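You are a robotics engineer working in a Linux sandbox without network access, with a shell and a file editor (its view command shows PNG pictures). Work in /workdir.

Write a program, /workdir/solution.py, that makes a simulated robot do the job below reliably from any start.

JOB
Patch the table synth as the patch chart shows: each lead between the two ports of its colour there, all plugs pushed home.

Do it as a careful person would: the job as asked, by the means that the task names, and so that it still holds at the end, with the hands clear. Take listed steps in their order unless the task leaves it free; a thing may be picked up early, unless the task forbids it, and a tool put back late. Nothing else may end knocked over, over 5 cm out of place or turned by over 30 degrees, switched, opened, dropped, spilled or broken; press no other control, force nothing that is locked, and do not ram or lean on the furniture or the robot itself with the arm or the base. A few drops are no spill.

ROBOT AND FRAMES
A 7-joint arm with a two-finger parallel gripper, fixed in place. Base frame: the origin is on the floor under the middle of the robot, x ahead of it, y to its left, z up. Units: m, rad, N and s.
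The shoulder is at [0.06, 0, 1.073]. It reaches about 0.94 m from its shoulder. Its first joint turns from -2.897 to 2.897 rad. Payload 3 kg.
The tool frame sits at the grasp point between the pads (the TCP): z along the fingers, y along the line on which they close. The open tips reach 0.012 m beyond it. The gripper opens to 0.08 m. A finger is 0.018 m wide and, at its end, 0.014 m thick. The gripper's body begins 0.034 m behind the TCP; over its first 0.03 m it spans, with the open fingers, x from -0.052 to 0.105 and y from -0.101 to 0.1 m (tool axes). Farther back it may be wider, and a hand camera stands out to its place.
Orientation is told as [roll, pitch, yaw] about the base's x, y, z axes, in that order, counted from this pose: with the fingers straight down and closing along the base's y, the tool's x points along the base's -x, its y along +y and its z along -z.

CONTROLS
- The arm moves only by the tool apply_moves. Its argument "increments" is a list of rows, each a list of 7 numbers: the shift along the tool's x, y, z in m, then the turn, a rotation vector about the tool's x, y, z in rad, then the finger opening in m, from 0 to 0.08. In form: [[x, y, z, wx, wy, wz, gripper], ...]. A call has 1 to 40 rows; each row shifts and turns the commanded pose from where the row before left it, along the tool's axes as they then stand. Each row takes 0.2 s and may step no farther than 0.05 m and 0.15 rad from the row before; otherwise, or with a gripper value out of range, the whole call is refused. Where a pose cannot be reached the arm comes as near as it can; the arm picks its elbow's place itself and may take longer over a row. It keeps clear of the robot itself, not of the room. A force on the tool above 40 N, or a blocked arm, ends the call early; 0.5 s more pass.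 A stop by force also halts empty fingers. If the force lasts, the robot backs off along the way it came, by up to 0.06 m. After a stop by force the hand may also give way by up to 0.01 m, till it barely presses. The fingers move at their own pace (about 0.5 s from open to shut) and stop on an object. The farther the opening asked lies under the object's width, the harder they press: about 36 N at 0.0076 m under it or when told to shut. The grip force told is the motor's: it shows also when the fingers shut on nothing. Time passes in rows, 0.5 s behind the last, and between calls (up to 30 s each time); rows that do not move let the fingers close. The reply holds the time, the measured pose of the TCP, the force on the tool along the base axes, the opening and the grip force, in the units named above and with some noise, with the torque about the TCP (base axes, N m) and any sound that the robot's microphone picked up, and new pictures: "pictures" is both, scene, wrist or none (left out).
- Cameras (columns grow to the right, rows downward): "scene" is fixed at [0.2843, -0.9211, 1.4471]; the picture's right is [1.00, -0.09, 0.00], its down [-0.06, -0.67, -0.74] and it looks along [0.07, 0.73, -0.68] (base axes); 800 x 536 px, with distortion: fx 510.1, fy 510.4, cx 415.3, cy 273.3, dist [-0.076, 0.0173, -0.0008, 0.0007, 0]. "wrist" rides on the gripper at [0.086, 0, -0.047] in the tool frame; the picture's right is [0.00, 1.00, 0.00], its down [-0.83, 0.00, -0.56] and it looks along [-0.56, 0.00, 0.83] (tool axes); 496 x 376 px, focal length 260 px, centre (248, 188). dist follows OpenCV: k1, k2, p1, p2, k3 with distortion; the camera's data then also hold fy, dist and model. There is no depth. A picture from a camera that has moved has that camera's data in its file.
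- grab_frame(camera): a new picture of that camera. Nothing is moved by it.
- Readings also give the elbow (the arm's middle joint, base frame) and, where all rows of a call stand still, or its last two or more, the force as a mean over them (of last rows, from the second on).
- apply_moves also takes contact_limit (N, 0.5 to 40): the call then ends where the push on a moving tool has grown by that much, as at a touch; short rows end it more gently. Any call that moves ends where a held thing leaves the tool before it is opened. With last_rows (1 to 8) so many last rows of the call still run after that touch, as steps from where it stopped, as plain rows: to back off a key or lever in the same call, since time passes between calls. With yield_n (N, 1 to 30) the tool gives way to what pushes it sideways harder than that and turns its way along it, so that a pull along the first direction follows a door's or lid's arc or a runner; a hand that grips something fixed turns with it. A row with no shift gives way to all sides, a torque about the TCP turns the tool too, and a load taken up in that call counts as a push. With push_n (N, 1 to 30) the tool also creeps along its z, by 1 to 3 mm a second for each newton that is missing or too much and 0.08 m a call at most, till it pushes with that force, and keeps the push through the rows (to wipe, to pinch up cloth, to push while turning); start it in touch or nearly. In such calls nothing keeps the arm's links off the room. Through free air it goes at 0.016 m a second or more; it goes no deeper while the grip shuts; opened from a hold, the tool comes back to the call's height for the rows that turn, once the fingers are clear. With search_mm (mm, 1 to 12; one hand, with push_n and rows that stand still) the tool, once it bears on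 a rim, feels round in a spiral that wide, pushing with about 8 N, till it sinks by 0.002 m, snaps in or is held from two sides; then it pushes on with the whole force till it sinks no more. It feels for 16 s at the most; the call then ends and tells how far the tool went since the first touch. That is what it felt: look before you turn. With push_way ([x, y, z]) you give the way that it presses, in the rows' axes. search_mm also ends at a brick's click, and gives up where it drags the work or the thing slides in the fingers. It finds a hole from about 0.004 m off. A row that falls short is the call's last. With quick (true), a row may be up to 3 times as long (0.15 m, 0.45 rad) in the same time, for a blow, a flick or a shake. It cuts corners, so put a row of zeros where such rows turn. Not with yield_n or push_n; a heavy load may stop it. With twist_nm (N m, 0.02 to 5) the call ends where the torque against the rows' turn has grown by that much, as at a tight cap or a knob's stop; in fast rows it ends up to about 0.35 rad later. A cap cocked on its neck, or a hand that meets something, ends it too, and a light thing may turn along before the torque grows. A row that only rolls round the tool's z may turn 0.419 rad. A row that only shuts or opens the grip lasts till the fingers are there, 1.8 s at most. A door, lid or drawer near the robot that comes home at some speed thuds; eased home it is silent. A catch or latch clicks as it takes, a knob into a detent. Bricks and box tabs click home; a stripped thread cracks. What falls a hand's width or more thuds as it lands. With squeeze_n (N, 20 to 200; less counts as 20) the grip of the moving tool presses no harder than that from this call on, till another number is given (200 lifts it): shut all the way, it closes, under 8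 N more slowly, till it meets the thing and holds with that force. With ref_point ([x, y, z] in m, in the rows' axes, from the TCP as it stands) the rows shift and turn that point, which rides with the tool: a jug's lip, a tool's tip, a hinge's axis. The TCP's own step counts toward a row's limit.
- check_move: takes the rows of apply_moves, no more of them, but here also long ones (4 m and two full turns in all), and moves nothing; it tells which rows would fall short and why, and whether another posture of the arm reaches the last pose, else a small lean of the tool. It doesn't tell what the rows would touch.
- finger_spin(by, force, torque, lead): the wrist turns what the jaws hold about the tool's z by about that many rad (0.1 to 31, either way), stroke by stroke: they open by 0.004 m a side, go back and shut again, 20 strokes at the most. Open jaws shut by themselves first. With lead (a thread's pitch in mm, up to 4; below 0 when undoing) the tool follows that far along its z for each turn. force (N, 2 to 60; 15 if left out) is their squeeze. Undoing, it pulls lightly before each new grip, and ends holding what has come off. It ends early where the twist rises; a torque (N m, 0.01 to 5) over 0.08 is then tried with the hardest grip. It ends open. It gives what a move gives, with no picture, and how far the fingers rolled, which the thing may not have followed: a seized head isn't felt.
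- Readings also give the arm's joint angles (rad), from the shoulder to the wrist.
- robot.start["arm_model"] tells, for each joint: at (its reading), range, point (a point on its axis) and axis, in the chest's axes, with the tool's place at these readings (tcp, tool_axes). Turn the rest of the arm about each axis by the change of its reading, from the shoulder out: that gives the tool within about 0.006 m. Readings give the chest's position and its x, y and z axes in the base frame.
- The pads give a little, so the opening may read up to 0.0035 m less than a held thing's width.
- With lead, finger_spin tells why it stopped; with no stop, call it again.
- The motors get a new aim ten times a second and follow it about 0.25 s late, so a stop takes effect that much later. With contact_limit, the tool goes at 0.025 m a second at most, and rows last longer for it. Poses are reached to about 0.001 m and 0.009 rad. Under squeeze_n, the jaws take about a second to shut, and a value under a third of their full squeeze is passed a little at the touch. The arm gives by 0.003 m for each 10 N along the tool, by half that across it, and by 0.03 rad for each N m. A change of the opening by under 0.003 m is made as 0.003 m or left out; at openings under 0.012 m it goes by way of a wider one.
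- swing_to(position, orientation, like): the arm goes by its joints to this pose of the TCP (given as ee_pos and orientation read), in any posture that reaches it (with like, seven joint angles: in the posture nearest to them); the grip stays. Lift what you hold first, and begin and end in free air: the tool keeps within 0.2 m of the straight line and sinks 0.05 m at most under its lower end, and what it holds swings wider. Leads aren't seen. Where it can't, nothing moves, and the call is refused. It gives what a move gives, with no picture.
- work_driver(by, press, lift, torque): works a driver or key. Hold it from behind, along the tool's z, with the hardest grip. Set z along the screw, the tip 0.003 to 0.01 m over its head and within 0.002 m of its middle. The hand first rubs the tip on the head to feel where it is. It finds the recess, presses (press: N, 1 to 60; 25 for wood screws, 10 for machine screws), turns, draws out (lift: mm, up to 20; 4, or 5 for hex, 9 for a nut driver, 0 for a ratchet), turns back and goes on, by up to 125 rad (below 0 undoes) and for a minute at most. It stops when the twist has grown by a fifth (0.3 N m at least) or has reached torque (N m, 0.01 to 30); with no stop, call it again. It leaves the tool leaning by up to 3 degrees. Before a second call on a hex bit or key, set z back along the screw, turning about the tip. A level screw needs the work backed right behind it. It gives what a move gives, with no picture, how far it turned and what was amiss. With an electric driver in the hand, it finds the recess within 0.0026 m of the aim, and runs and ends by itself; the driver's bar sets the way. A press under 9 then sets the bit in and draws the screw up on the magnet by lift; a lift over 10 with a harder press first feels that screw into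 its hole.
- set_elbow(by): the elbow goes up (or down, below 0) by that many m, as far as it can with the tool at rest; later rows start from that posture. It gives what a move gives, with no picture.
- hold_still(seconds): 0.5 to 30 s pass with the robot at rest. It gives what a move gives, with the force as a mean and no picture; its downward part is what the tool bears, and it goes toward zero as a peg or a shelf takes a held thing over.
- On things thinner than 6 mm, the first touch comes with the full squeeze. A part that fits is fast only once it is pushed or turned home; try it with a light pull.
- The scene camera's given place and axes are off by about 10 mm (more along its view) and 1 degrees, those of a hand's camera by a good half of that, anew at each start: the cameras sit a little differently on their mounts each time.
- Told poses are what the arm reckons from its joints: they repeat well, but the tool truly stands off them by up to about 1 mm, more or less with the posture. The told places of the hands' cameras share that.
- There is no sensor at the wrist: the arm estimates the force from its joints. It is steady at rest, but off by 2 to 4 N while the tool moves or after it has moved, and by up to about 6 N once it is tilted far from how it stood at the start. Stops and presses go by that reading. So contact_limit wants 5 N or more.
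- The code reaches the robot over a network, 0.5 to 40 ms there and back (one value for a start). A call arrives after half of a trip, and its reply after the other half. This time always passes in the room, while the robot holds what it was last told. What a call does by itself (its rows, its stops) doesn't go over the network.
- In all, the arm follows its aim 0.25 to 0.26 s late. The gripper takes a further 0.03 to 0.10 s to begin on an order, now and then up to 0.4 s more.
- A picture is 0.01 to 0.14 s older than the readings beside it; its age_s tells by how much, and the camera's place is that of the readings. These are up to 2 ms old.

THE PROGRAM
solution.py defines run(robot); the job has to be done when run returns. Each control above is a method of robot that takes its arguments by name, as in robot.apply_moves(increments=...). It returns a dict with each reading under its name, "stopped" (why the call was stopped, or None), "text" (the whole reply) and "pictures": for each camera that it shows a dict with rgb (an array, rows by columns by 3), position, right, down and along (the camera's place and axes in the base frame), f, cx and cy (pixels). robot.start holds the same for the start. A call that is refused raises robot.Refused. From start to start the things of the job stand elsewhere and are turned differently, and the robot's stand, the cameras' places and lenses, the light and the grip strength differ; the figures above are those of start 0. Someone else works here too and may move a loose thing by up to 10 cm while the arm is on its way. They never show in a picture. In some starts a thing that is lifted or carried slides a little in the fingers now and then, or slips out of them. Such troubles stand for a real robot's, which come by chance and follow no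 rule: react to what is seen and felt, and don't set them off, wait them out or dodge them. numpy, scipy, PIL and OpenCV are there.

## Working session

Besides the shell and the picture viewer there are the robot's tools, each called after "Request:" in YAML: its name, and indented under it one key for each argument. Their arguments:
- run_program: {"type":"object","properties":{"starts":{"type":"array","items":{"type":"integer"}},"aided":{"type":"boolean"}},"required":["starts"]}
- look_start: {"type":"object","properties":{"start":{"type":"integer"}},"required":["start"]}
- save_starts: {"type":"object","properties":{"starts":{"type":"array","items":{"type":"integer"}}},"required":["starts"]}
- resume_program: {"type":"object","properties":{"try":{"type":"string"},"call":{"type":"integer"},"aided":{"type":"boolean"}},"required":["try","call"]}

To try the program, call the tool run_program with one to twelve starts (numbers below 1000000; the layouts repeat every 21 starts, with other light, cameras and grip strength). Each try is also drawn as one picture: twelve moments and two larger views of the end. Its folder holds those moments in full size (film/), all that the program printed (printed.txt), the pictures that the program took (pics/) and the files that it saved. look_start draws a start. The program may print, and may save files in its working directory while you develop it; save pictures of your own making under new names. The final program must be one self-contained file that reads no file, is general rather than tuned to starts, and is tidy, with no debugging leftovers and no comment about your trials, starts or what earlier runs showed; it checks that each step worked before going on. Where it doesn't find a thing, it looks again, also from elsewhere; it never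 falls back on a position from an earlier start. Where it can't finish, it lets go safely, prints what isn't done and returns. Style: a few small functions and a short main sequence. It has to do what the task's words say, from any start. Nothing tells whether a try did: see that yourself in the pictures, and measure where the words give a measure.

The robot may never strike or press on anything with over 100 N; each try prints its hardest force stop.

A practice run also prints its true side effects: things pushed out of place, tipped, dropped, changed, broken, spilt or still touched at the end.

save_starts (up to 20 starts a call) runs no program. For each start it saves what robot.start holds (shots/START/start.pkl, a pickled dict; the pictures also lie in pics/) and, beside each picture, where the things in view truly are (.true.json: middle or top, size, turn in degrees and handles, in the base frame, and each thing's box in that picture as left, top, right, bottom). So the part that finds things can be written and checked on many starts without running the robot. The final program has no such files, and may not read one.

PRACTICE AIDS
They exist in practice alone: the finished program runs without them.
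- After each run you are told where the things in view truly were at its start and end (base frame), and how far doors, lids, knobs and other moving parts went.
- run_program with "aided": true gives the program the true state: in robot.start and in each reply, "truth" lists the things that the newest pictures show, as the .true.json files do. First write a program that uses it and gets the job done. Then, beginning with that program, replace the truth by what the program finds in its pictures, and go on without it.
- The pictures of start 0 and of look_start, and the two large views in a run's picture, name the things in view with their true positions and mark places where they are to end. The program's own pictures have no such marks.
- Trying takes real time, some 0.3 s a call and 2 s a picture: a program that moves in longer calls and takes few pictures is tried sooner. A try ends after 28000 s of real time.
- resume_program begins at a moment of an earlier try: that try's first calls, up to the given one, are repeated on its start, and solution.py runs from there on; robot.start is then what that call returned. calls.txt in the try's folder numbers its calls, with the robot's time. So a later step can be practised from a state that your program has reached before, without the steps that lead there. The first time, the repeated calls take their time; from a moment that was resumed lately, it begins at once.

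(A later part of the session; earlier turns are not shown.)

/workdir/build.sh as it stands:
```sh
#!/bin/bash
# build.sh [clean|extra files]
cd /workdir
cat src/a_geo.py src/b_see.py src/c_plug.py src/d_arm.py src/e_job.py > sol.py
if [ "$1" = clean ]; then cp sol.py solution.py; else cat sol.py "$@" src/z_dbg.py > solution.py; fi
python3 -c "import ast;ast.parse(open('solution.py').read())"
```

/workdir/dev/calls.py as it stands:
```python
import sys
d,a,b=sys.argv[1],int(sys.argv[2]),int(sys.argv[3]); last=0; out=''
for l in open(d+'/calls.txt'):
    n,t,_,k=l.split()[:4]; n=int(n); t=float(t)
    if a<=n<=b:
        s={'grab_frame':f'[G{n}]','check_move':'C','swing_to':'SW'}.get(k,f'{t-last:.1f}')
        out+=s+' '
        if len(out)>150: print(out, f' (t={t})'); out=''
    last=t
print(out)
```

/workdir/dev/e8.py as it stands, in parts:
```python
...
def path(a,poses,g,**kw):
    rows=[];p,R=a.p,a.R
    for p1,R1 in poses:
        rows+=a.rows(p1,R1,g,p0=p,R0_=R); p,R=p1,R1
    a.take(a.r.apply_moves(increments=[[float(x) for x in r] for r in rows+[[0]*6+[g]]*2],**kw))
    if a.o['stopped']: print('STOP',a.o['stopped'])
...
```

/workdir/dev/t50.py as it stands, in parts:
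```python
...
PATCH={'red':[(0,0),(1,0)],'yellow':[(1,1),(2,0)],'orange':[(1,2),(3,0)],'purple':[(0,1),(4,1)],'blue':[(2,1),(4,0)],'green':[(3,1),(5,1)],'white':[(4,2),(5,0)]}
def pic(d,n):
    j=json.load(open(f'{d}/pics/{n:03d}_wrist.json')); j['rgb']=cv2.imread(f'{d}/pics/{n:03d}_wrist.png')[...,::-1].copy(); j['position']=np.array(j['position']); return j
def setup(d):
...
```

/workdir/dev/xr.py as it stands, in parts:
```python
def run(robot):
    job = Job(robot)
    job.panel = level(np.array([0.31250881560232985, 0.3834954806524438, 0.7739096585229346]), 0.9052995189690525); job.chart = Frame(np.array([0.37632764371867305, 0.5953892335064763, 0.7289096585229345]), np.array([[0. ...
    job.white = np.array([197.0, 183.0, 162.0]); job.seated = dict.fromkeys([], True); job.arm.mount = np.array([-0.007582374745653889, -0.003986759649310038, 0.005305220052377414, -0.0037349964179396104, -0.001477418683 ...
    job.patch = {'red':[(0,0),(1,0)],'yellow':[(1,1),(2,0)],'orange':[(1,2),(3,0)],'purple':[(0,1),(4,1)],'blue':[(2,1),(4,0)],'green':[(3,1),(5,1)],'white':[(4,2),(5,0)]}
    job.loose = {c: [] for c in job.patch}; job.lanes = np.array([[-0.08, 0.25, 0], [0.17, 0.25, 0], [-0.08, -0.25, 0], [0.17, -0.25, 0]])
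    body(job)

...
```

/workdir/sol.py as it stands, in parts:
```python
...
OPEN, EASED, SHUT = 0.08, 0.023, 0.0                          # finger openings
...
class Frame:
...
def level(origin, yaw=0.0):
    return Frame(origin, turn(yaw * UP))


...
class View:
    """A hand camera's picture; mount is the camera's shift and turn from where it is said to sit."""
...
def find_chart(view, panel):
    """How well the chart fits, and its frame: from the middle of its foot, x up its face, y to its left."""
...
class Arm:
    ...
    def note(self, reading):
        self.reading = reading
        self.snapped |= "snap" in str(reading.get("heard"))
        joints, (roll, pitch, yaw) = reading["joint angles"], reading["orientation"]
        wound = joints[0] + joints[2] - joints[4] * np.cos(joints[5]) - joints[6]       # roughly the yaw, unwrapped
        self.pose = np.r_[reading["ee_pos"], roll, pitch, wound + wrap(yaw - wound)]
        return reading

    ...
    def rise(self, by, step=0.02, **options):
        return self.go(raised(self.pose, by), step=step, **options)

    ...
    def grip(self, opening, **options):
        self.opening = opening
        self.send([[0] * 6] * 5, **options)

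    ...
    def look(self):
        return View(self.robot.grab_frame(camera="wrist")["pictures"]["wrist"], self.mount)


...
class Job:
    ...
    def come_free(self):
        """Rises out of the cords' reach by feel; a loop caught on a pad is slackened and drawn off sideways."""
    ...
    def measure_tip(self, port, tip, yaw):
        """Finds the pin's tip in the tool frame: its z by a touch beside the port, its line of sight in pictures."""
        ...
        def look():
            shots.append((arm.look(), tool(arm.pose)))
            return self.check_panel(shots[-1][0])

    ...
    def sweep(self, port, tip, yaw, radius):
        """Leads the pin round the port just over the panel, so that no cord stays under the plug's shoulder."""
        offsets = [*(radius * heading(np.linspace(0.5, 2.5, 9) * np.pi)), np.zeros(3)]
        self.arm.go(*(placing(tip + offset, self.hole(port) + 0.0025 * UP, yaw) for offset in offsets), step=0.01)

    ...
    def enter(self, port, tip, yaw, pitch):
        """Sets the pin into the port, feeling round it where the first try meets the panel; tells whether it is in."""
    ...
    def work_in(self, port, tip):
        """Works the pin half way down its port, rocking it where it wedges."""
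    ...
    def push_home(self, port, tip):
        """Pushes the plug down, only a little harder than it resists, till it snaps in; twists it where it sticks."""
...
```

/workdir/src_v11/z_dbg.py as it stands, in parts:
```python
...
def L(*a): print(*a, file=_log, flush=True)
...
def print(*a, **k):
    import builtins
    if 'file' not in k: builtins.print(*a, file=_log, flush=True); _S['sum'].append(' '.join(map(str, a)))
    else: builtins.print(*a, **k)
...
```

View /workdir/v/a.png

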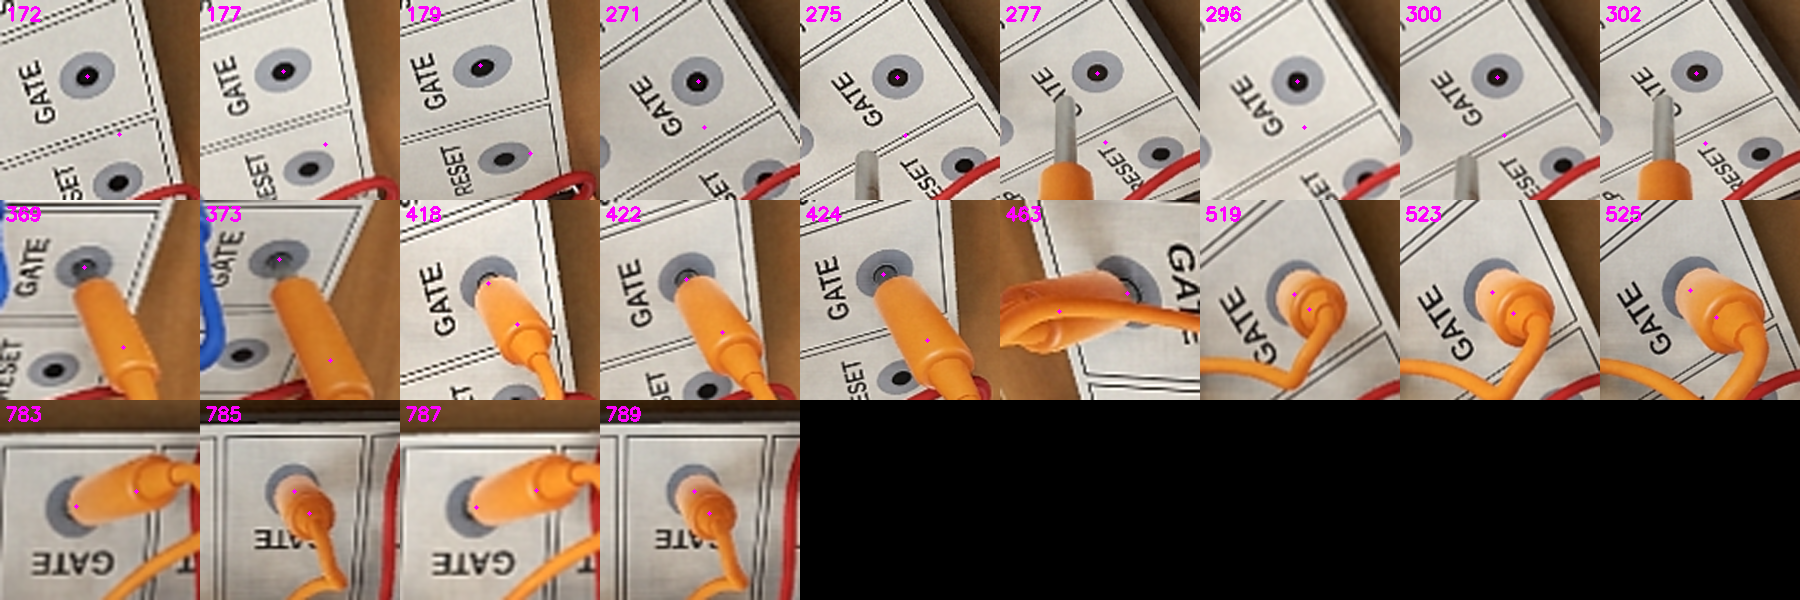

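```bash
cd /workdir && python3 dev/calls.py runs/044_start855 225 320; ls runs/044_start855/pics | grep png | sed 's/_wrist.png//g' | sort -n | awk '$1>260 && $1<370' | tr '\n' ' '; echo; python3 dev/calls.py runs/044_start856 560 900 | cut -c1-175
```

```text
0.9 4.3 1.7 1.6 18.3 3.1 2.7 4.5 4.1 [G234] 2.3 1.6 1.5 [G238] 1.5 [G240] 1.6 0.9 2.1 1.3 0.7 0.7 0.7 0.7 0.8 0.7 0.9 0.9 0.9 0.6 0.7 4.7 5.0 [G258] 2.3   (t=625.6)
1.6 1.5 [G262] 1.4 [G264] 1.7 1.0 0.9 0.9 1.9 1.5 1.0 0.7 0.7 0.7 0.7 0.7 0.8 0.9 0.8 0.7 0.8 0.8 0.8 0.7 0.7 0.8 0.7 0.8 0.7 0.7 0.8 0.7 0.7 0.7 0.7 0.9   (t=657.7)
1.7 1.5 7.0 3.1 SW 6.5 [G303] 1.9 [G305] C 8.8 1.3 [G309] 1.1 [G311] C 1.0 0.9 3.7 2.7 0.9 0.9 1.0 2.1 
271 275 277 296 300 302 343 345 349 351 369 
2.8 4.7 3.0 [G563] 2.3 1.7 1.5 [G567] 1.5 [G569] 3.5 0.9 2.1 1.6 1.5 1.5 1.0 2.2 1.5 7.7 7.7 [G581] 1.9 [G583] C 1.9 [G586] 1.1 [G588] C 1.0 3.7 2.9 0.9   (t=1445.0)
2.2 1.7 13.5 4.5 3.7 1.0 0.9 0.9 4.4 1.7 1.5 11.3 [G606] 2.5 1.5 1.5 [G610] 1.5 [G612] 3.5 0.9 1.0 0.9 1.3 1.6 0.9 0.9 1.0 1.3 1.5 0.9 1.0 0.9 1.3 1.6   (t=1519.8)
0.9 1.0 0.9 0.9 1.4 1.5 0.9 1.0 1.4 1.5 0.9 5.2 [G641] 2.5 1.6 1.6 [G645] 1.5 [G647] 5.5 1.1 1.9 1.5 1.5 1.6 1.5 1.0 2.1 1.4 7.5 5.6 [G660] 2.0 [G662]   (t=1578.8)
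5.7 [G664] 1.9 [G666] 7.0 [G668] 2.0 [G670] 7.0 [G672] 1.9 [G674] 4.2 [G676] 2.0 [G678] 4.0 4.4 2.9 [G682] 2.5 [G684] 1.8 [G686] 4.6 [G688] 1.9 [G690]   (t=1633.1)
7.0 [G692] 2.0 [G694] 4.0 [G696] 1.9 [G698] 1.9 [G700] C 6.0 0.9 0.9 1.0 3.7 3.6 0.9 1.7 8.0 4.0 3.5 2.7 1.8 1.9 1.0 1.3 1.7 1.8 1.7 1.8 8.5 2.0 1.5 0.9   (t=1716.2)
2.6 [G727] 2.4 [G729] 1.7 [G731] 4.3 [G733] 1.9 [G735] 6.9 [G737] 2.0 [G739] 3.9 [G741] 1.9 [G743] C 5.5 [G746] 1.1 [G748] C 1.0 0.9 3.7 2.8 0.9 1.0 0.9   (t=1765.6)
0.9 2.0 1.7 15.5 3.6 0.9 4.4 1.7 1.5 18.4 7.1 2.7 4.8 3.0 [G771] 2.2 1.5 1.5 [G775] 1.4 [G777] 3.3 0.9 1.0 0.9 1.3 1.5 0.9 1.0 0.9 1.3 1.5 1.0 0.9 0.9   (t=1857.8)
1.0 1.2 1.6 0.9 1.0 1.3 1.5 1.0 0.9 1.4 1.5 1.0 5.4 [G805] 2.2 1.7 1.6 [G809] 1.5 [G811] 4.8 1.0 1.2 1.5 1.0 0.9 0.9 1.0 1.4 1.5 0.9 1.0 1.6 1.6 1.5 0.9   (t=1907.2)
4.8 5.0 [G830] 2.3 1.9 1.5 [G834] 1.5 [G836] 5.2 1.2 0.9 1.0 2.1 1.5 1.6 0.9 3.8 5.8 [G847] 2.2 2.1 1.5 [G851] 1.5 [G853] 5.3 1.1 1.0 0.9 1.2 1.5 1.0 0.9   (t=1968.7)
1.0 0.9 1.1 1.5 1.0 0.9 0.9 1.2 1.6 0.9 0.9 1.0 1.1 1.5 1.5 1.6 1.3 1.6 2.1 1.5 1.6 1.5 0.9 8.6 5.4 5.1 5.1 5.2 7.1 2.2 1.3 1.5 1.3 1.3 1.4 1.7 8.6 3.5   (t=2057.1)
7.4 
```

```bash
cd /workdir && cat > dev/mkres2.py <<'E'
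# mkres2.py BODYFILE RUN:CALL ... -> dev/xr.py ; runs body_<start>(job)
import sys; sys.path.insert(0,'dev')
from t50 import *
T=lambda a: 'np.array(%r)'%np.asarray(a).tolist()
s='\n\ndef run(robot):\n    job = Job(robot)\n'
s+=f"    job.patch = {PATCH!r}\n    job.loose = {{c: [] for c in job.patch}}; job.lanes = np.array([[-0.08, 0.25, 0], [0.17, 0.25, 0], [-0.08, -0.25, 0], [0.17, -0.25, 0]])\n"
for a in sys.argv[2:]:
    r,call=a.split(':'); d='runs/'+r; ns,panel,mount,white=setup(d)
    fit,chart=max((find_chart(View(pic(d,n),mount),panel) for n in ns[5:8]),key=lambda f:f[0])
    t=[float(l.split()[1]) for l in open(d+'/calls.txt') if l.split()[0]==call][0]; print(r,fit,t)
    s+=f'''    if abs(robot.start['clock'] - {t}) < 3:
        job.panel = level({T(panel.origin)}, {float(panel.yaw)!r}); job.chart = Frame({T(chart.origin)}, {T(chart.axes)})
        job.white = {T(white)}; job.arm.mount = {T(mount)}
        return body_{r.split('start')[1]}(job)
'''
open('dev/xr.py','w').write(s+'\n'+open(sys.argv[1]).read())
E
cat > dev/body.txt <<'E'
def chatty(job, look=False):
    arm = job.arm; note = arm.note
    def n2(r):
        o = note(r); L('      q', r['joint angles'], arm.pose, r['elbow'] if 'elbow' in r else '')
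        if r['stopped'] or r.get('heard') or 'out of reach' in r['text']: L('      T', r['text'][-420:].replace('\n', ' | '))
        return o
    arm.note = n2
def body_860(job):
    arm = job.arm; arm.opening = SHUT; chatty(job); L(arm.reading['text'])
    job.push_home((4, 0), np.array([0, 0, 0.056])); arm.look()
    arm.grip(EASED); arm.look(); arm.rise(0.06); arm.look(); job.come_free(); arm.look()
def body_855(job):
    arm = job.arm; arm.opening = SHUT; chatty(job); L(arm.reading['text'])
    job.check_panel = lambda v: True
    port, yaw = (1, 2), arm.pose[5]
    job.travel = lambda p: None
    tip = job.measure_tip(port, np.array([-0.0059, 0, 0.06]), yaw)
    job.sweep(port, tip, yaw, 0.011); job.enter(port, tip, yaw, 0); job.work_in(port, tip)
E
python3 dev/mkres2.py dev/body.txt 044_start860:272 044_start855:233 && ./build.sh dev/xr.py
```

```text
044_start860 0.7624781485508991 674.6
044_start855 0.7844095441340297 592.5
```

Request:
resume_program:
  try: "044_start860"
  call: 272
  aided: true

```text
start 860: the program ran to its end; ended at 695 s after 14 calls; force stops 1, the hardest at 40 N; side effects: none; picture: runs/045_start860/film.png
truly, at the start (base frame, m): red lead middle [0.116, 0.622, 0.733]; red plug middle [0.192, 0.526, 0.737], turned 62.0 degrees; red plug middle [0.216, 0.552, 0.737], turned 61.0 degrees; yellow lead middle [0.511, -0.05, 0.733]; yellow plug middle [0.448, 0.055, 0.737], turned 23.0 degrees; yellow plug middle [0.481, 0.069, 0.737], turned 23.0 degrees; orange lead middle [0.021, 0.516, 0.733]; orange plug middle [0.087, 0.413, 0.737], turned -149.0 degrees; orange plug middle [0.115, 0.437, 0.737], turned -173.0 degrees; purple lead middle [0.742, 0.185, 0.733]; purple plug middle [0.621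, 0.207, 0.737], turned -117.0 degrees; purple plug middle [0.632, 0.241, 0.737], turned 121.0 degrees; blue lead middle [0.154, 0.675, 0.733]; blue plug middle [0.242, 0.59, 0.737], turned 71.0 degrees; blue plug middle [0.263, 0.619, 0.737], turned -139.0 degrees; green lead middle [0.086, 0.558, 0.733]
truly, at the end (base frame, m): red lead middle [0.116, 0.622, 0.733]; red plug middle [0.192, 0.526, 0.737], turned 62.0 degrees; red plug middle [0.216, 0.552, 0.737], turned 62.0 degrees; yellow lead middle [0.511, -0.05, 0.733]; yellow plug middle [0.448, 0.055, 0.737], turned 23.0 degrees; yellow plug middle [0.481, 0.069, 0.737], turned 23.0 degrees; orange lead middle [0.021, 0.516, 0.733]; orange plug middle [0.087, 0.413, 0.737], turned -149.0 degrees; orange plug middle [0.115, 0.437, 0.737], turned -173.0 degrees; purple lead middle [0.358, 0.342, 0.816]; purple plug middle [0.362, 0.239, 0.781], turned -39.0 degrees; purple plug middle [0.273, 0.409, 0.781], turned -64.0 degrees; blue lead middle [0.489, 0.247, 0.78]; blue plug middle [0.405, 0.261, 0.789], turned 144.0 degrees; blue plug middle [0.544, 0.098, 0.737], turned 9.0 degrees; green lead middle [0.086, 0.558, 0.733]
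```

Request:
resume_program:
  try: "044_start855"
  call: 233
  aided: true

```text
start 855: the program ran to its end; ended at 611 s after 17 calls; force stops 0; side effects: synth orange lead b is still touched; synth orange lead is still touched; picture: runs/046_start855/film.png
truly, at the start (base frame, m): red lead middle [0.47, 0.236, 0.733]; red plug middle [0.464, 0.114, 0.737], turned 21.0 degrees; red plug middle [0.499, 0.117, 0.737], turned 19.0 degrees; yellow lead middle [0.316, -0.537, 0.733]; yellow plug middle [0.327, -0.415, 0.737], turned 159.0 degrees; yellow plug middle [0.361, -0.423, 0.737], turned 36.0 degrees; orange lead middle [0.31, 0.24, 0.733]; orange plug middle [0.303, 0.118, 0.737], turned 174.0 degrees; orange plug middle [0.339, 0.121, 0.737], turned 150.0 degrees; purple lead middle [0.483, -0.482, 0.734]; purple plug middle [0.518, -0.365, 0.737], turned 155.0 degrees; purple plug middle [0.552, -0.38, 0.737], turned 155.0 degrees; blue lead middle [0.555, 0.234, 0.733]; blue plug middle [0.537, 0.112, 0.737], turned 12.0 degrees; blue plug middle [0.573, 0.112, 0.737], turned 170.0 degrees; green lead middle [0.405, 0.234, 0.733]
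truly, at the end (base frame, m): red lead middle [0.396, 0.006, 0.806]; red plug middle [0.441, -0.055, 0.781], turned -89.0 degrees; yellow lead middle [0.316, -0.537, 0.733]; yellow plug middle [0.327, -0.415, 0.737], turned 159.0 degrees; yellow plug middle [0.361, -0.423, 0.737], turned 36.0 degrees; orange lead middle [0.451, 0.013, 0.795]; orange plug middle [0.347, -0.036, 0.797], turned -125.0 degrees; purple lead middle [0.483, -0.482, 0.734]; purple plug middle [0.518, -0.365, 0.737], turned 155.0 degrees; purple plug middle [0.552, -0.38, 0.737], turned 155.0 degrees; blue lead middle [0.449, -0.132, 0.814]; blue plug middle [0.413, -0.196, 0.781], turned -93.0 degrees; blue plug middle [0.384, -0.093, 0.781], turned -135.0 degrees; green lead middle [0.405, 0.234, 0.733]; green plug middle [0.387, 0.112, 0.737], turned 9.0 degrees; white lead middle [0.433, -0.488, 0.734]
```

```bash
cd /workdir && cat runs/045_start860/log.txt | head -150; echo ------; cat runs/046_start855/log.txt | head -150; cat dev/body.txt
```

```text
clock: 674.6
ee_pos: [0.4023, 0.2613, 0.8188]
orientation: [0.005, 0.0, 1.253]
force: [-5.4, 1.7, 1.9]
mean force: [-5.44, 0.78, 2.08]
moment: [0.1, -0.27, -0.06]
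gripper_width: 0.0139
grasp_force: 40.9
joint angles: [0.37, 0.215, 0.251, 2.616, -0.155, 0.325, -0.492]
elbow: [0.1878, 0.0721, 1.3648]
joints allow a turn about the tool's z of: [3.491, -3.84]
chest position: [-0.0003, 0.0001, 1.073]
chest axes: [[1.0, 0.0, 0.0002], [0.0, 1.0, 0.0], [-0.0002, 0.0, 1.0]]
stops so far: 1, the hardest at 40 N
> push_home [[4, 0], [0.    0.    0.056]] call 0 t 674.6 q [0.37, 0.215, 0.251, 2.616, -0.155, 0.325, -0.492]
   1 {'push_n': 14.0, 'yield_n': 3} [0.4025, 0.2616, 0.8184] [0.0, -0.003, 1.251] F [-2.4, -0.8, 13.7] 0.0139  None
      q [0.374, 0.216, 0.246, 2.618, -0.162, 0.314, -0.483] [ 0.4025  0.2616  0.8184  0.     -0.003   1.251 ] [0.1891, 0.072, 1.3639]
   2 {'push_n': 14.0} [0.4032, 0.2632, 0.8177] [0.005, 0.084, 1.246] F [-5.8, -6.6, 16.0] 0.0139  None
      q [0.422, 0.23, 0.213, 2.562, -0.222, 0.435, -0.41] [0.4032 0.2632 0.8177 0.005  0.084  1.246 ] [0.1909, 0.0779, 1.3622]
   3 {'push_n': 14.0, 'yield_n': 3} [0.4027, 0.2627, 0.8178] [0.002, 0.08, 1.246] F [-1.9, -4.0, 14.2] 0.0139  None
      q [0.422, 0.229, 0.213, 2.567, -0.223, 0.428, -0.408] [0.4027 0.2627 0.8178 0.002  0.08   1.246 ] [0.19, 0.077, 1.363]
   4 {'push_n': 14.0} [0.4012, 0.2584, 0.8144] [0.002, -0.085, 1.259] F [0.1, 4.0, 11.3] 0.0136  None
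      q [0.291, 0.225, 0.314, 2.667, -0.08, 0.195, -0.585] [ 0.4012  0.2584  0.8144  0.002  -0.085   1.259 ] [0.194, 0.067, 1.3631]
   5 {'push_n': 29.0, 'yield_n': 3} [0.4019, 0.2578, 0.8022] [0.0, -0.087, 1.257] F [-1.6, -2.1, 23.8] 0.0139 snap None
      q [0.316, 0.269, 0.279, 2.658, -0.119, 0.157, -0.559] [ 0.4019  0.2578  0.8022  0.     -0.087   1.257 ] [0.2051, 0.071, 1.3571]
      T n force: [-0.42, 0.32, 17.36] | moment: [0.23, 0.06, -0.1] | gripper_width: 0.0139 | grasp_force: 40.7 | joint angles: [0.316, 0.269, 0.279, 2.658, -0.119, 0.157, -0.559] | elbow: [0.2051, 0.071, 1.3571] | joints allow a turn about the tool's z of: [3.491, -3.84] | chest position: [-0.0004, -0.0001, 1.073] | chest axes: [[1.0, 0.0, 0.0004], [0.0, 1.0, 0.0002], [-0.0004, -0.0002, 1.0]] | heard: snap | stops so far: 1, the hardest at 40 N
   6 {} [0.4019, 0.2576, 0.802] [0.005, -0.089, 1.255] F [0.4, 1.4, 14.2] 0.0139  None
      q [0.302, 0.269, 0.291, 2.66, -0.108, 0.159, -0.569] [ 0.4019  0.2576  0.802   0.005  -0.089   1.255 ] [0.2058, 0.0701, 1.3569]
  pic 001_
   truth in hand blue plug [-0.002  -0.001   0.0213] 1
      q [0.297, 0.269, 0.297, 2.66, -0.105, 0.159, -0.571] [ 0.4017  0.2575  0.8021  0.007  -0.089   1.255 ] [0.2058, 0.0701, 1.3569]
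  pic 002_
   truth in hand blue plug [-0.0021 -0.0012  0.0214] 0
      q [0.213, 0.08, 0.421, 2.683, 0.065, 0.325, -0.684] [ 0.4     0.2569  0.8557  0.009  -0.08    1.255 ] [0.151, 0.0539, 1.3821]
  pic 003_
> come_free [] call 11 t 687.0 q [0.213, 0.08, 0.421, 2.683, 0.065, 0.325, -0.684]
      q [0.239, -0.339, 0.394, 2.515, 0.157, 0.949, -0.733] [0.4015 0.2563 1.0306 0.002  0.004  1.255 ] [0.0211, 0.0232, 1.396]
  pic 004_
  pic 005_end
------
clock: 592.5
ee_pos: [0.351, -0.049, 0.9326]
orientation: [0.0, 0.003, 0.782]
force: [1.3, 0.1, 3.2]
moment: [0.02, 0.19, 0.3]
gripper_width: 0.013
grasp_force: 30.4
joint angles: [-0.059, -0.571, -0.138, 3.019, -0.12, 0.695, -0.864]
elbow: [-0.0432, -0.0048, 1.3831]
joints allow a turn about the tool's z of: [3.84, -3.491]
chest position: [0.0002, -0.0001, 1.073]
chest axes: [[1.0, 0.0, 0.0], [0.0, 1.0, 0.0], [0.0, 0.0, 1.0]]
> measure_tip [[1, 2], [-0.0059  0.      0.06  ], 0.7820] call 0 t 592.5 q [-0.059, -0.571, -0.138, 3.019, -0.12, 0.695, -0.864]
  pic 001_measure_tip
   truth in hand orange plug [-0.0071  0.      0.0256] 3
      q [0.41, -0.251, -0.749, 3.032, -0.536, 0.335, -0.593] [ 0.3512 -0.0489  0.8493 -0.003  -0.004   0.78  ] [0.0638, -0.0601, 1.394]
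   3 {'contact_limit': 6} [0.3516, -0.0488, 0.836] [-0.003, -0.002, 0.78] F [1.8, 0.0, -0.9] 0.013  stopped in row 5: the force on the tool changed by as much as was asked; th
      q [0.457, -0.171, -0.778, 3.03, -0.483, 0.26, -0.625] [ 0.3516 -0.0488  0.836  -0.003  -0.002   0.78  ] [0.089, -0.0501, 1.3941]
      T : 31.2 | joint angles: [0.457, -0.171, -0.778, 3.03, -0.483, 0.26, -0.625] | elbow: [0.089, -0.0501, 1.3941] | joints allow a turn about the tool's z of: [2.618, -2.443] | chest position: [0.0003, 0.0, 1.073] | chest axes: [[1.0, 0.0, -0.0001], [0.0, 1.0, 0.0], [0.0001, 0.0, 1.0]] | stopped in row 5: the force on the tool changed by as much as was asked; the commanded pose now lies on the row's line, as far along as the tool got
      q [0.344, -0.428, -0.691, 3.03, -0.564, 0.513, -0.578] [ 0.3507 -0.0493  0.8813 -0.003  -0.004   0.78  ] [0.009, -0.074, 1.3872]
  pic 002_measure_tip
   truth in hand orange plug [-0.006   0.0001  0.0253] 4
      q [0.408, -0.265, -0.74, 3.025, -0.518, 0.367, -0.604] [ 0.3515 -0.0489  0.8522  0.005   0.003   0.78  ] [0.06, -0.0611, 1.3942]
  pic 003_measure_tip
   truth in hand orange plug [-0.0067  0.0002  0.0252] 4
< find_pin [1.1674, -0.0001, 0.0665] cpu 0.0
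< measure_tip [-0.004  -0.0001  0.0626] cpu 0.1
  reach 8 apply_moves [0.7, -0.316, -1.159, 3.033, -0.895, 0.37, -0.367] out of reach, approached as far as the arm can: row 5 (row 5: the arm would meet the robot's body; short by 0.007 m and 0.0 rad)
      q [0.7, -0.316, -1.159, 3.033, -0.895, 0.37, -0.367] [ 0.3356 -0.046   0.8377  0.002  -0.003   0.787 ] [0.058, -0.1011, 1.3839]
      T er_width: 0.013 | grasp_force: 30.9 | joint angles: [0.7, -0.316, -1.159, 3.033, -0.895, 0.37, -0.367] | elbow: [0.058, -0.1011, 1.3839] | out of reach, approached as far as the arm can: row 5 (row 5: the arm would meet the robot's body; short by 0.007 m and 0.0 rad) | joints allow a turn about the tool's z of: [2.443, 0.0] | chest position: [0.0002, -0.0001, 1.073] | chest axes: [[1.0, 0.0, 0.0], [0.0, 1.0, 0.0], [0.0, 0.0, 1.0]]
> enter [[1, 2], [-0.004  -0.0001  0.0626], 0.7820, 0] call 8 t 600.7 q [0.7, -0.316, -1.159, 3.033, -0.895, 0.37, -0.367]
      q [0.731, -0.326, -1.138, 3.014, -0.853, 0.401, -0.351] [ 0.3442 -0.0397  0.8426  0.002   0.006   0.778 ] [0.059, -0.1008, 1.3833]
      q [0.724, -0.312, -1.133, 3.021, -0.869, 0.375, -0.337] [ 0.3439 -0.0387  0.8414 -0.009  -0.002   0.778 ] [0.062, -0.0981, 1.384]
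      q [0.728, -0.326, -1.14, 3.019, -0.859, 0.391, -0.36] [ 0.3438 -0.039   0.8426  0.     -0.004   0.787 ] [0.059, -0.1019, 1.3831]
   12 {'contact_limit': 6} [0.3436, -0.0398, 0.8262] [0.0, -0.004, 0.787] F [2.7, 0.5, 2.3] 0.013  stopped in row 7: the force on the tool changed by as much as was asked; th
      q [0.838, -0.199, -1.227, 3.019, -0.782, 0.264, -0.405] [ 0.3436 -0.0398  0.8262  0.     -0.004   0.787 ] [0.0941, -0.078, 1.3881]
      T e: 30.7 | joint angles: [0.838, -0.199, -1.227, 3.019, -0.782, 0.264, -0.405] | elbow: [0.0941, -0.078, 1.3881] | joints allow a turn about the tool's z of: [2.443, -0.175] | chest position: [0.0003, -0.0001, 1.073] | chest axes: [[1.0, 0.0, 0.0], [0.0, 1.0, 0.0], [0.0, 0.0, 1.0]] | stopped in row 7: the force on the tool changed by as much as was asked; the commanded pose now lies on the row's line, as far along as the tool got
< enter True cpu 0.0
   13 {'push_n': 14.0, 'yield_n': 3} [0.343, -0.0398, 0.824] [0.002, -0.003, 0.789] F [0.6, -1.1, 13.6] 0.0132  None
      q [0.859, -0.182, -1.244, 3.021, -0.763, 0.244, -0.421] [ 0.343  -0.0398  0.824   0.002  -0.003   0.789 ] [0.0992, -0.0749, 1.3889]
   14 {'push_n': 14.0, 'yield_n': 3} [0.3428, -0.0399, 0.8236] [0.0, -0.003, 0.789] F [3.2, 0.4, 8.1] 0.013  None
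      q [0.857, -0.178, -1.243, 3.023, -0.764, 0.241, -0.419] [ 0.3428 -0.0399  0.8236  0.     -0.003   0.789 ] [0.1, -0.074, 1.3889]
   15 {'push_n': 14.0} [0.3431, -0.0393, 0.8238] [0.005, 0.079, 0.779] F [-7.2, -10.6, 12.0] 0.0132  None
      q [0.874, -0.176, -1.192, 2.991, -0.745, 0.346, -0.367] [ 0.3431 -0.0393  0.8238  0.005   0.079   0.779 ] [0.1029, -0.0691, 1.389]
   16 {'push_n': 14.0, 'yield_n': 3} [0.3426, -0.0398, 0.8204] [0.01, 0.082, 0.784] F [2.3, -0.3, 8.3] 0.0132  None
      q [0.906, -0.15, -1.216, 2.993, -0.709, 0.323, -0.4] [ 0.3426 -0.0398  0.8204  0.01    0.082   0.784 ] [0.1092, -0.0619, 1.39]
  pic 004_end
   truth in hand orange plug [-0.0077 -0.0006  0.0228] 2
def chatty(job, look=False):
    arm = job.arm; note = arm.note
    def n2(r):
        o = note(r); L('      q', r['joint angles'], arm.pose, r['elbow'] if 'elbow' in r else '')
        if r['stopped'] or r.get('heard') or 'out of reach' in r['text']: L('      T', r['text'][-420:].replace('\n', ' | '))
        return o
    arm.note = n2
def body_860(job):
    arm = job.arm; arm.opening = SHUT; chatty(job); L(arm.reading['text'])
    job.push_home((4, 0), np.array([0, 0, 0.056])); arm.look()
    arm.grip(EASED); arm.look(); arm.rise(0.06); arm.look(); job.come_free(); arm.look()
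def body_855(job):
    arm = job.arm; arm.opening = SHUT; chatty(job); L(arm.reading['text'])
    job.check_panel = lambda v: True
    port, yaw = (1, 2), arm.pose[5]
    job.travel = lambda p: None
    tip = job.measure_tip(port, np.array([-0.0059, 0, 0.06]), yaw)
    job.sweep(port, tip, yaw, 0.011); job.enter(port, tip, yaw, 0); job.work_in(port, tip)
```

```bash
cd /workdir && cat src/d_arm* 
```

```text
# ---------------------------------------------------------------- the arm

class Arm:
    def __init__(self, robot):
        self.robot, self.opening, self.mount, self.snapped = robot, OPEN, np.zeros(6), False
        self.note(robot.start)

    def note(self, reading):
        self.reading = reading
        self.snapped |= "snap" in str(reading.get("heard"))
        joints, (roll, pitch, yaw) = reading["joint angles"], reading["orientation"]
        wound = joints[0] + joints[2] - joints[4] * np.cos(joints[5]) - joints[6]       # roughly the yaw, unwrapped
        self.pose = np.r_[reading["ee_pos"], roll, pitch, wound + wrap(yaw - wound)]
        return reading

    def rows(self, poses, step, swing=0.13):
        rows, last = [], self.pose
        for pose in poses:
            count = int(max(length((pose - last)[:3]) / step, abs(pose - last)[3:].sum() / swing)) + 1
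            frames = [tool(last + (pose - last) * k / count) for k in range(count + 1)]
            rows += [[*a.into(b.origin), *Rotation.from_matrix(a.axes.T @ b.axes).as_rotvec()]
                     for a, b in zip(frames, frames[1:])]
            last = pose
        return rows

    def send(self, rows, **options):
        """Runs rows of six numbers; tells whether nothing stopped them."""
        for first in range(0, len(rows), 40):
            increments = [[*map(float, row), self.opening] for row in rows[first:first + 40]]
            if self.note(self.robot.apply_moves(increments=increments, **options))["stopped"] or self.fell_short():
                break
        return not self.reading["stopped"]

    def go(self, *poses, step=0.04, **options):
        return self.send(self.rows(poses, step) + [[0] * 6], **options)

    def arrived(self, pose, slack):
        return length((pose - self.pose)[:3]) < slack and abs(pose - self.pose)[3:].max() < 20 * slack

    def settle(self, pose):
        for _ in range(3):
            if not self.arrived(pose, 0.0006):
                self.go(pose)
        if not self.arrived(pose, 0.004):
            raise Trouble("the arm falls short of a pose")

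    def fell_short(self):
        return "out of reach" in self.reading["text"]

    def swing(self, point):
        """Brings the tool to this point by the joints, with the elbow on top."""
        joints, facing = self.reading["joint angles"], bearing(point - SHOULDER)
        plain = [facing, 0, 0, joints[3], 0, joints[5], facing - self.pose[5]]
        with suppress(self.robot.Refused):
            self.note(self.robot.swing_to(position=point.tolist(), orientation=self.reading["orientation"],
                                          like=[*map(float, plain)]))

    def carry(self, *poses, **options):
        """Goes through poses in free air, swinging out of a posture in which it cannot go on."""
        done = self.go(*poses, **options)
        if self.fell_short():
            self.swing(within_reach(raised(self.pose, max(0.95 - self.pose[2], 0.02)))[:3])
            nearest = length((poses - self.pose) * [1, 1, 1, 0.1, 0.1, 0.1]).argmin()
            done = self.go(*poses[nearest:], **options)
        return done

    def unwind(self):
        """Undoes a twist of the upper arm against the shoulder, high up where the two turn about one axis."""
        if abs(self.reading["joint angles"][2]) > 0.55:
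            facing = bearing(self.pose[:3] - SHOULDER)
            pose = np.r_[SHOULDER + 0.56 * heading(facing) + 0.08 * UP, 0, 0, facing + WRIST_MIDDLE]
            self.carry(within_reach(np.r_[self.pose[:2], pose[2:]]), pose)
            self.swing(SHOULDER + 0.42 * heading(facing) + 0.13 * UP)

    def rise(self, by, step=0.02, **options):
        return self.go(raised(self.pose, by), step=step, **options)

    def feel(self, pose, force=6, step=0.005):
        """Goes slowly to the pose; tells whether it got there without a touch."""
        return self.go(pose, step=step, contact_limit=force)

    def press(self, force, *poses):
        """Presses down (or pulls up) on a slow way to the poses, or else yielding sideways; tells whether it sank."""
        before, way = self.pose[2], -np.sign(force) * UP @ tool(self.pose).axes
        options = dict(push_n=float(abs(force)), push_way=way.tolist(), **({} if poses else {"yield_n": 3}))
        self.send(self.rows(poses, 0.001) or [[0] * 6] * 5, **options)
        return before - self.pose[2] > 0.001

    def ease(self):
        """Takes back half of a push; taking back all of it could end in a pull."""
        self.rise(0.00015 * self.reading["force"][2])

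    def lift_off(self, gap):
        """Rises just clear of what the fingers may bear on, so that they do not scrape as they shut."""
        clear = self.pose[2] + gap
        for _ in range(8):
            if self.pose[2] < clear:
                self.rise(0.0008)

    def reaches(self, *poses):
        rows = [[*map(float, row), self.opening] for row in self.rows(poses, 0.3, 0.8)]
        return "would fall short" not in self.robot.check_move(increments=rows)

    def grip(self, opening, **options):
        self.opening = opening
        self.send([[0] * 6] * 5, **options)

    def holds_plug(self):
        return self.opening == SHUT and PLUG_GRIP[0] < self.reading["gripper_width"] < PLUG_GRIP[1]

    def look(self):
        return View(self.robot.grab_frame(camera="wrist")["pictures"]["wrist"], self.mount)


def shell(low, high, spacing):
    """Points on the faces of a box."""
    points = np.array(list(product(*(np.linspace(a, b, int((b - a) / spacing) + 2) for a, b in zip(low, high)))))
    return points[((points == low) | (points == high)).any(1)]


HAND = np.vstack([shell([-0.032, -0.103, -0.13], [0.032, 0.103, -0.034], 0.01),      # body
                  shell([-0.052, -0.03, -0.085], [-0.032, 0.03, -0.042], 0.01),      # connector
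                  shell([0.032, -0.018, -0.09], [0.11, 0.018, -0.043], 0.01),        # camera
                  shell([0.11, -0.018, -0.09], [0.124, 0.018, -0.055], 0.01),
                  shell([-0.055, -0.055, -0.3], [0.055, 0.055, -0.13], 0.03)])       # wrist
FINGER = shell([-0.009, 0, -0.034], [0.009, 0.014, 0.012], 0.007)
FINGER[:, 1] *= 1 + 0.85 * ramp(FINGER[:, 2], 0.006, -0.034)


def fingers(opening):
    one = FINGER + [0, opening / 2, 0]
    return np.vstack([one, one * [1, -1, 1]])


def standing(pose, opening, height):
    """The pose, raised or lowered till the fingers' lowest point is at this height."""
    return raised(pose, height - tool(pose).out(fingers(opening))[:, 2].min())


def plug_grasps(plugs):
    """Ways to take plugs, as (cost, pose, opening, plug, (held point and pin's way in the tool frame))."""
    pitches, rolls, skews = (0.35, 0.17, 0, -0.17), (0, -0.1, 0.1), (0, *both(0.25, 0.5))
    for plug, flip, pitch, roll, skew in product(plugs, (0, 1), pitches, rolls, skews):
        way, opening = heading(plug[3], plug[4]), EASED + 0.018 * abs(skew)
        point = plug[:3] - BACK * way
        pose = placing(np.zeros(3), point, plug[3] + np.pi * (1 - flip) + skew, pitch, roll)
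        pose = standing(pose, opening, point[2] - BARREL_RADIUS + 0.0015)
        held_way = (way @ tool(pose).axes) * [1, 0, 1]
        dip = np.arctan2(held_way[2], abs(held_way[0]))
        if dip > -0.03 and all(other is plug or length(other[:3] - plug[:3]) > 0.022 for other in plugs):
            cost = flip + abs(dip - 0.35) + 4 * abs(roll) + 2.5 * abs(skew)
            yield cost, pose, opening, plug, (tool(pose).into(point) * [1, 0, 1], held_way / length(held_way))


def cord_grasps(pieces, floors, ends, sights):
    """Ways to pinch a single strand of a cord near one of its ends, as (cost, pose, opening, length that will hang)."""
    pitches, rolls = (0, 0.3, -0.3), (0, *both(0.06, 0.3))
    for (piece, floor), flip, pitch, roll in product(zip(pieces, floors), (0, 1), pitches, rolls):
        gap = min(length(end - piece[:3]) for end in ends)
        pose = placing(np.zeros(3), piece[:3], piece[3] + np.pi * flip, pitch, roll)
        if piece[2] - floor > (0.02 if abs(roll) > 0.1 else -0.005):
            cost = 15 * abs(gap - 0.055) + abs(piece[4]) + abs(pitch) + abs(roll)
            if len(ends) > 1:
                cost += 20 * outline_score(sights, piece[None], BESIDE_CORD)[0]
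                cost += 4 * ramp(piece[2] - min(floors), 0.02, 0.05)
            yield cost, standing(pose, 0.014, max(piece[2] - 0.008, floor + 0.0015)), 0.014, gap + 0.055
```

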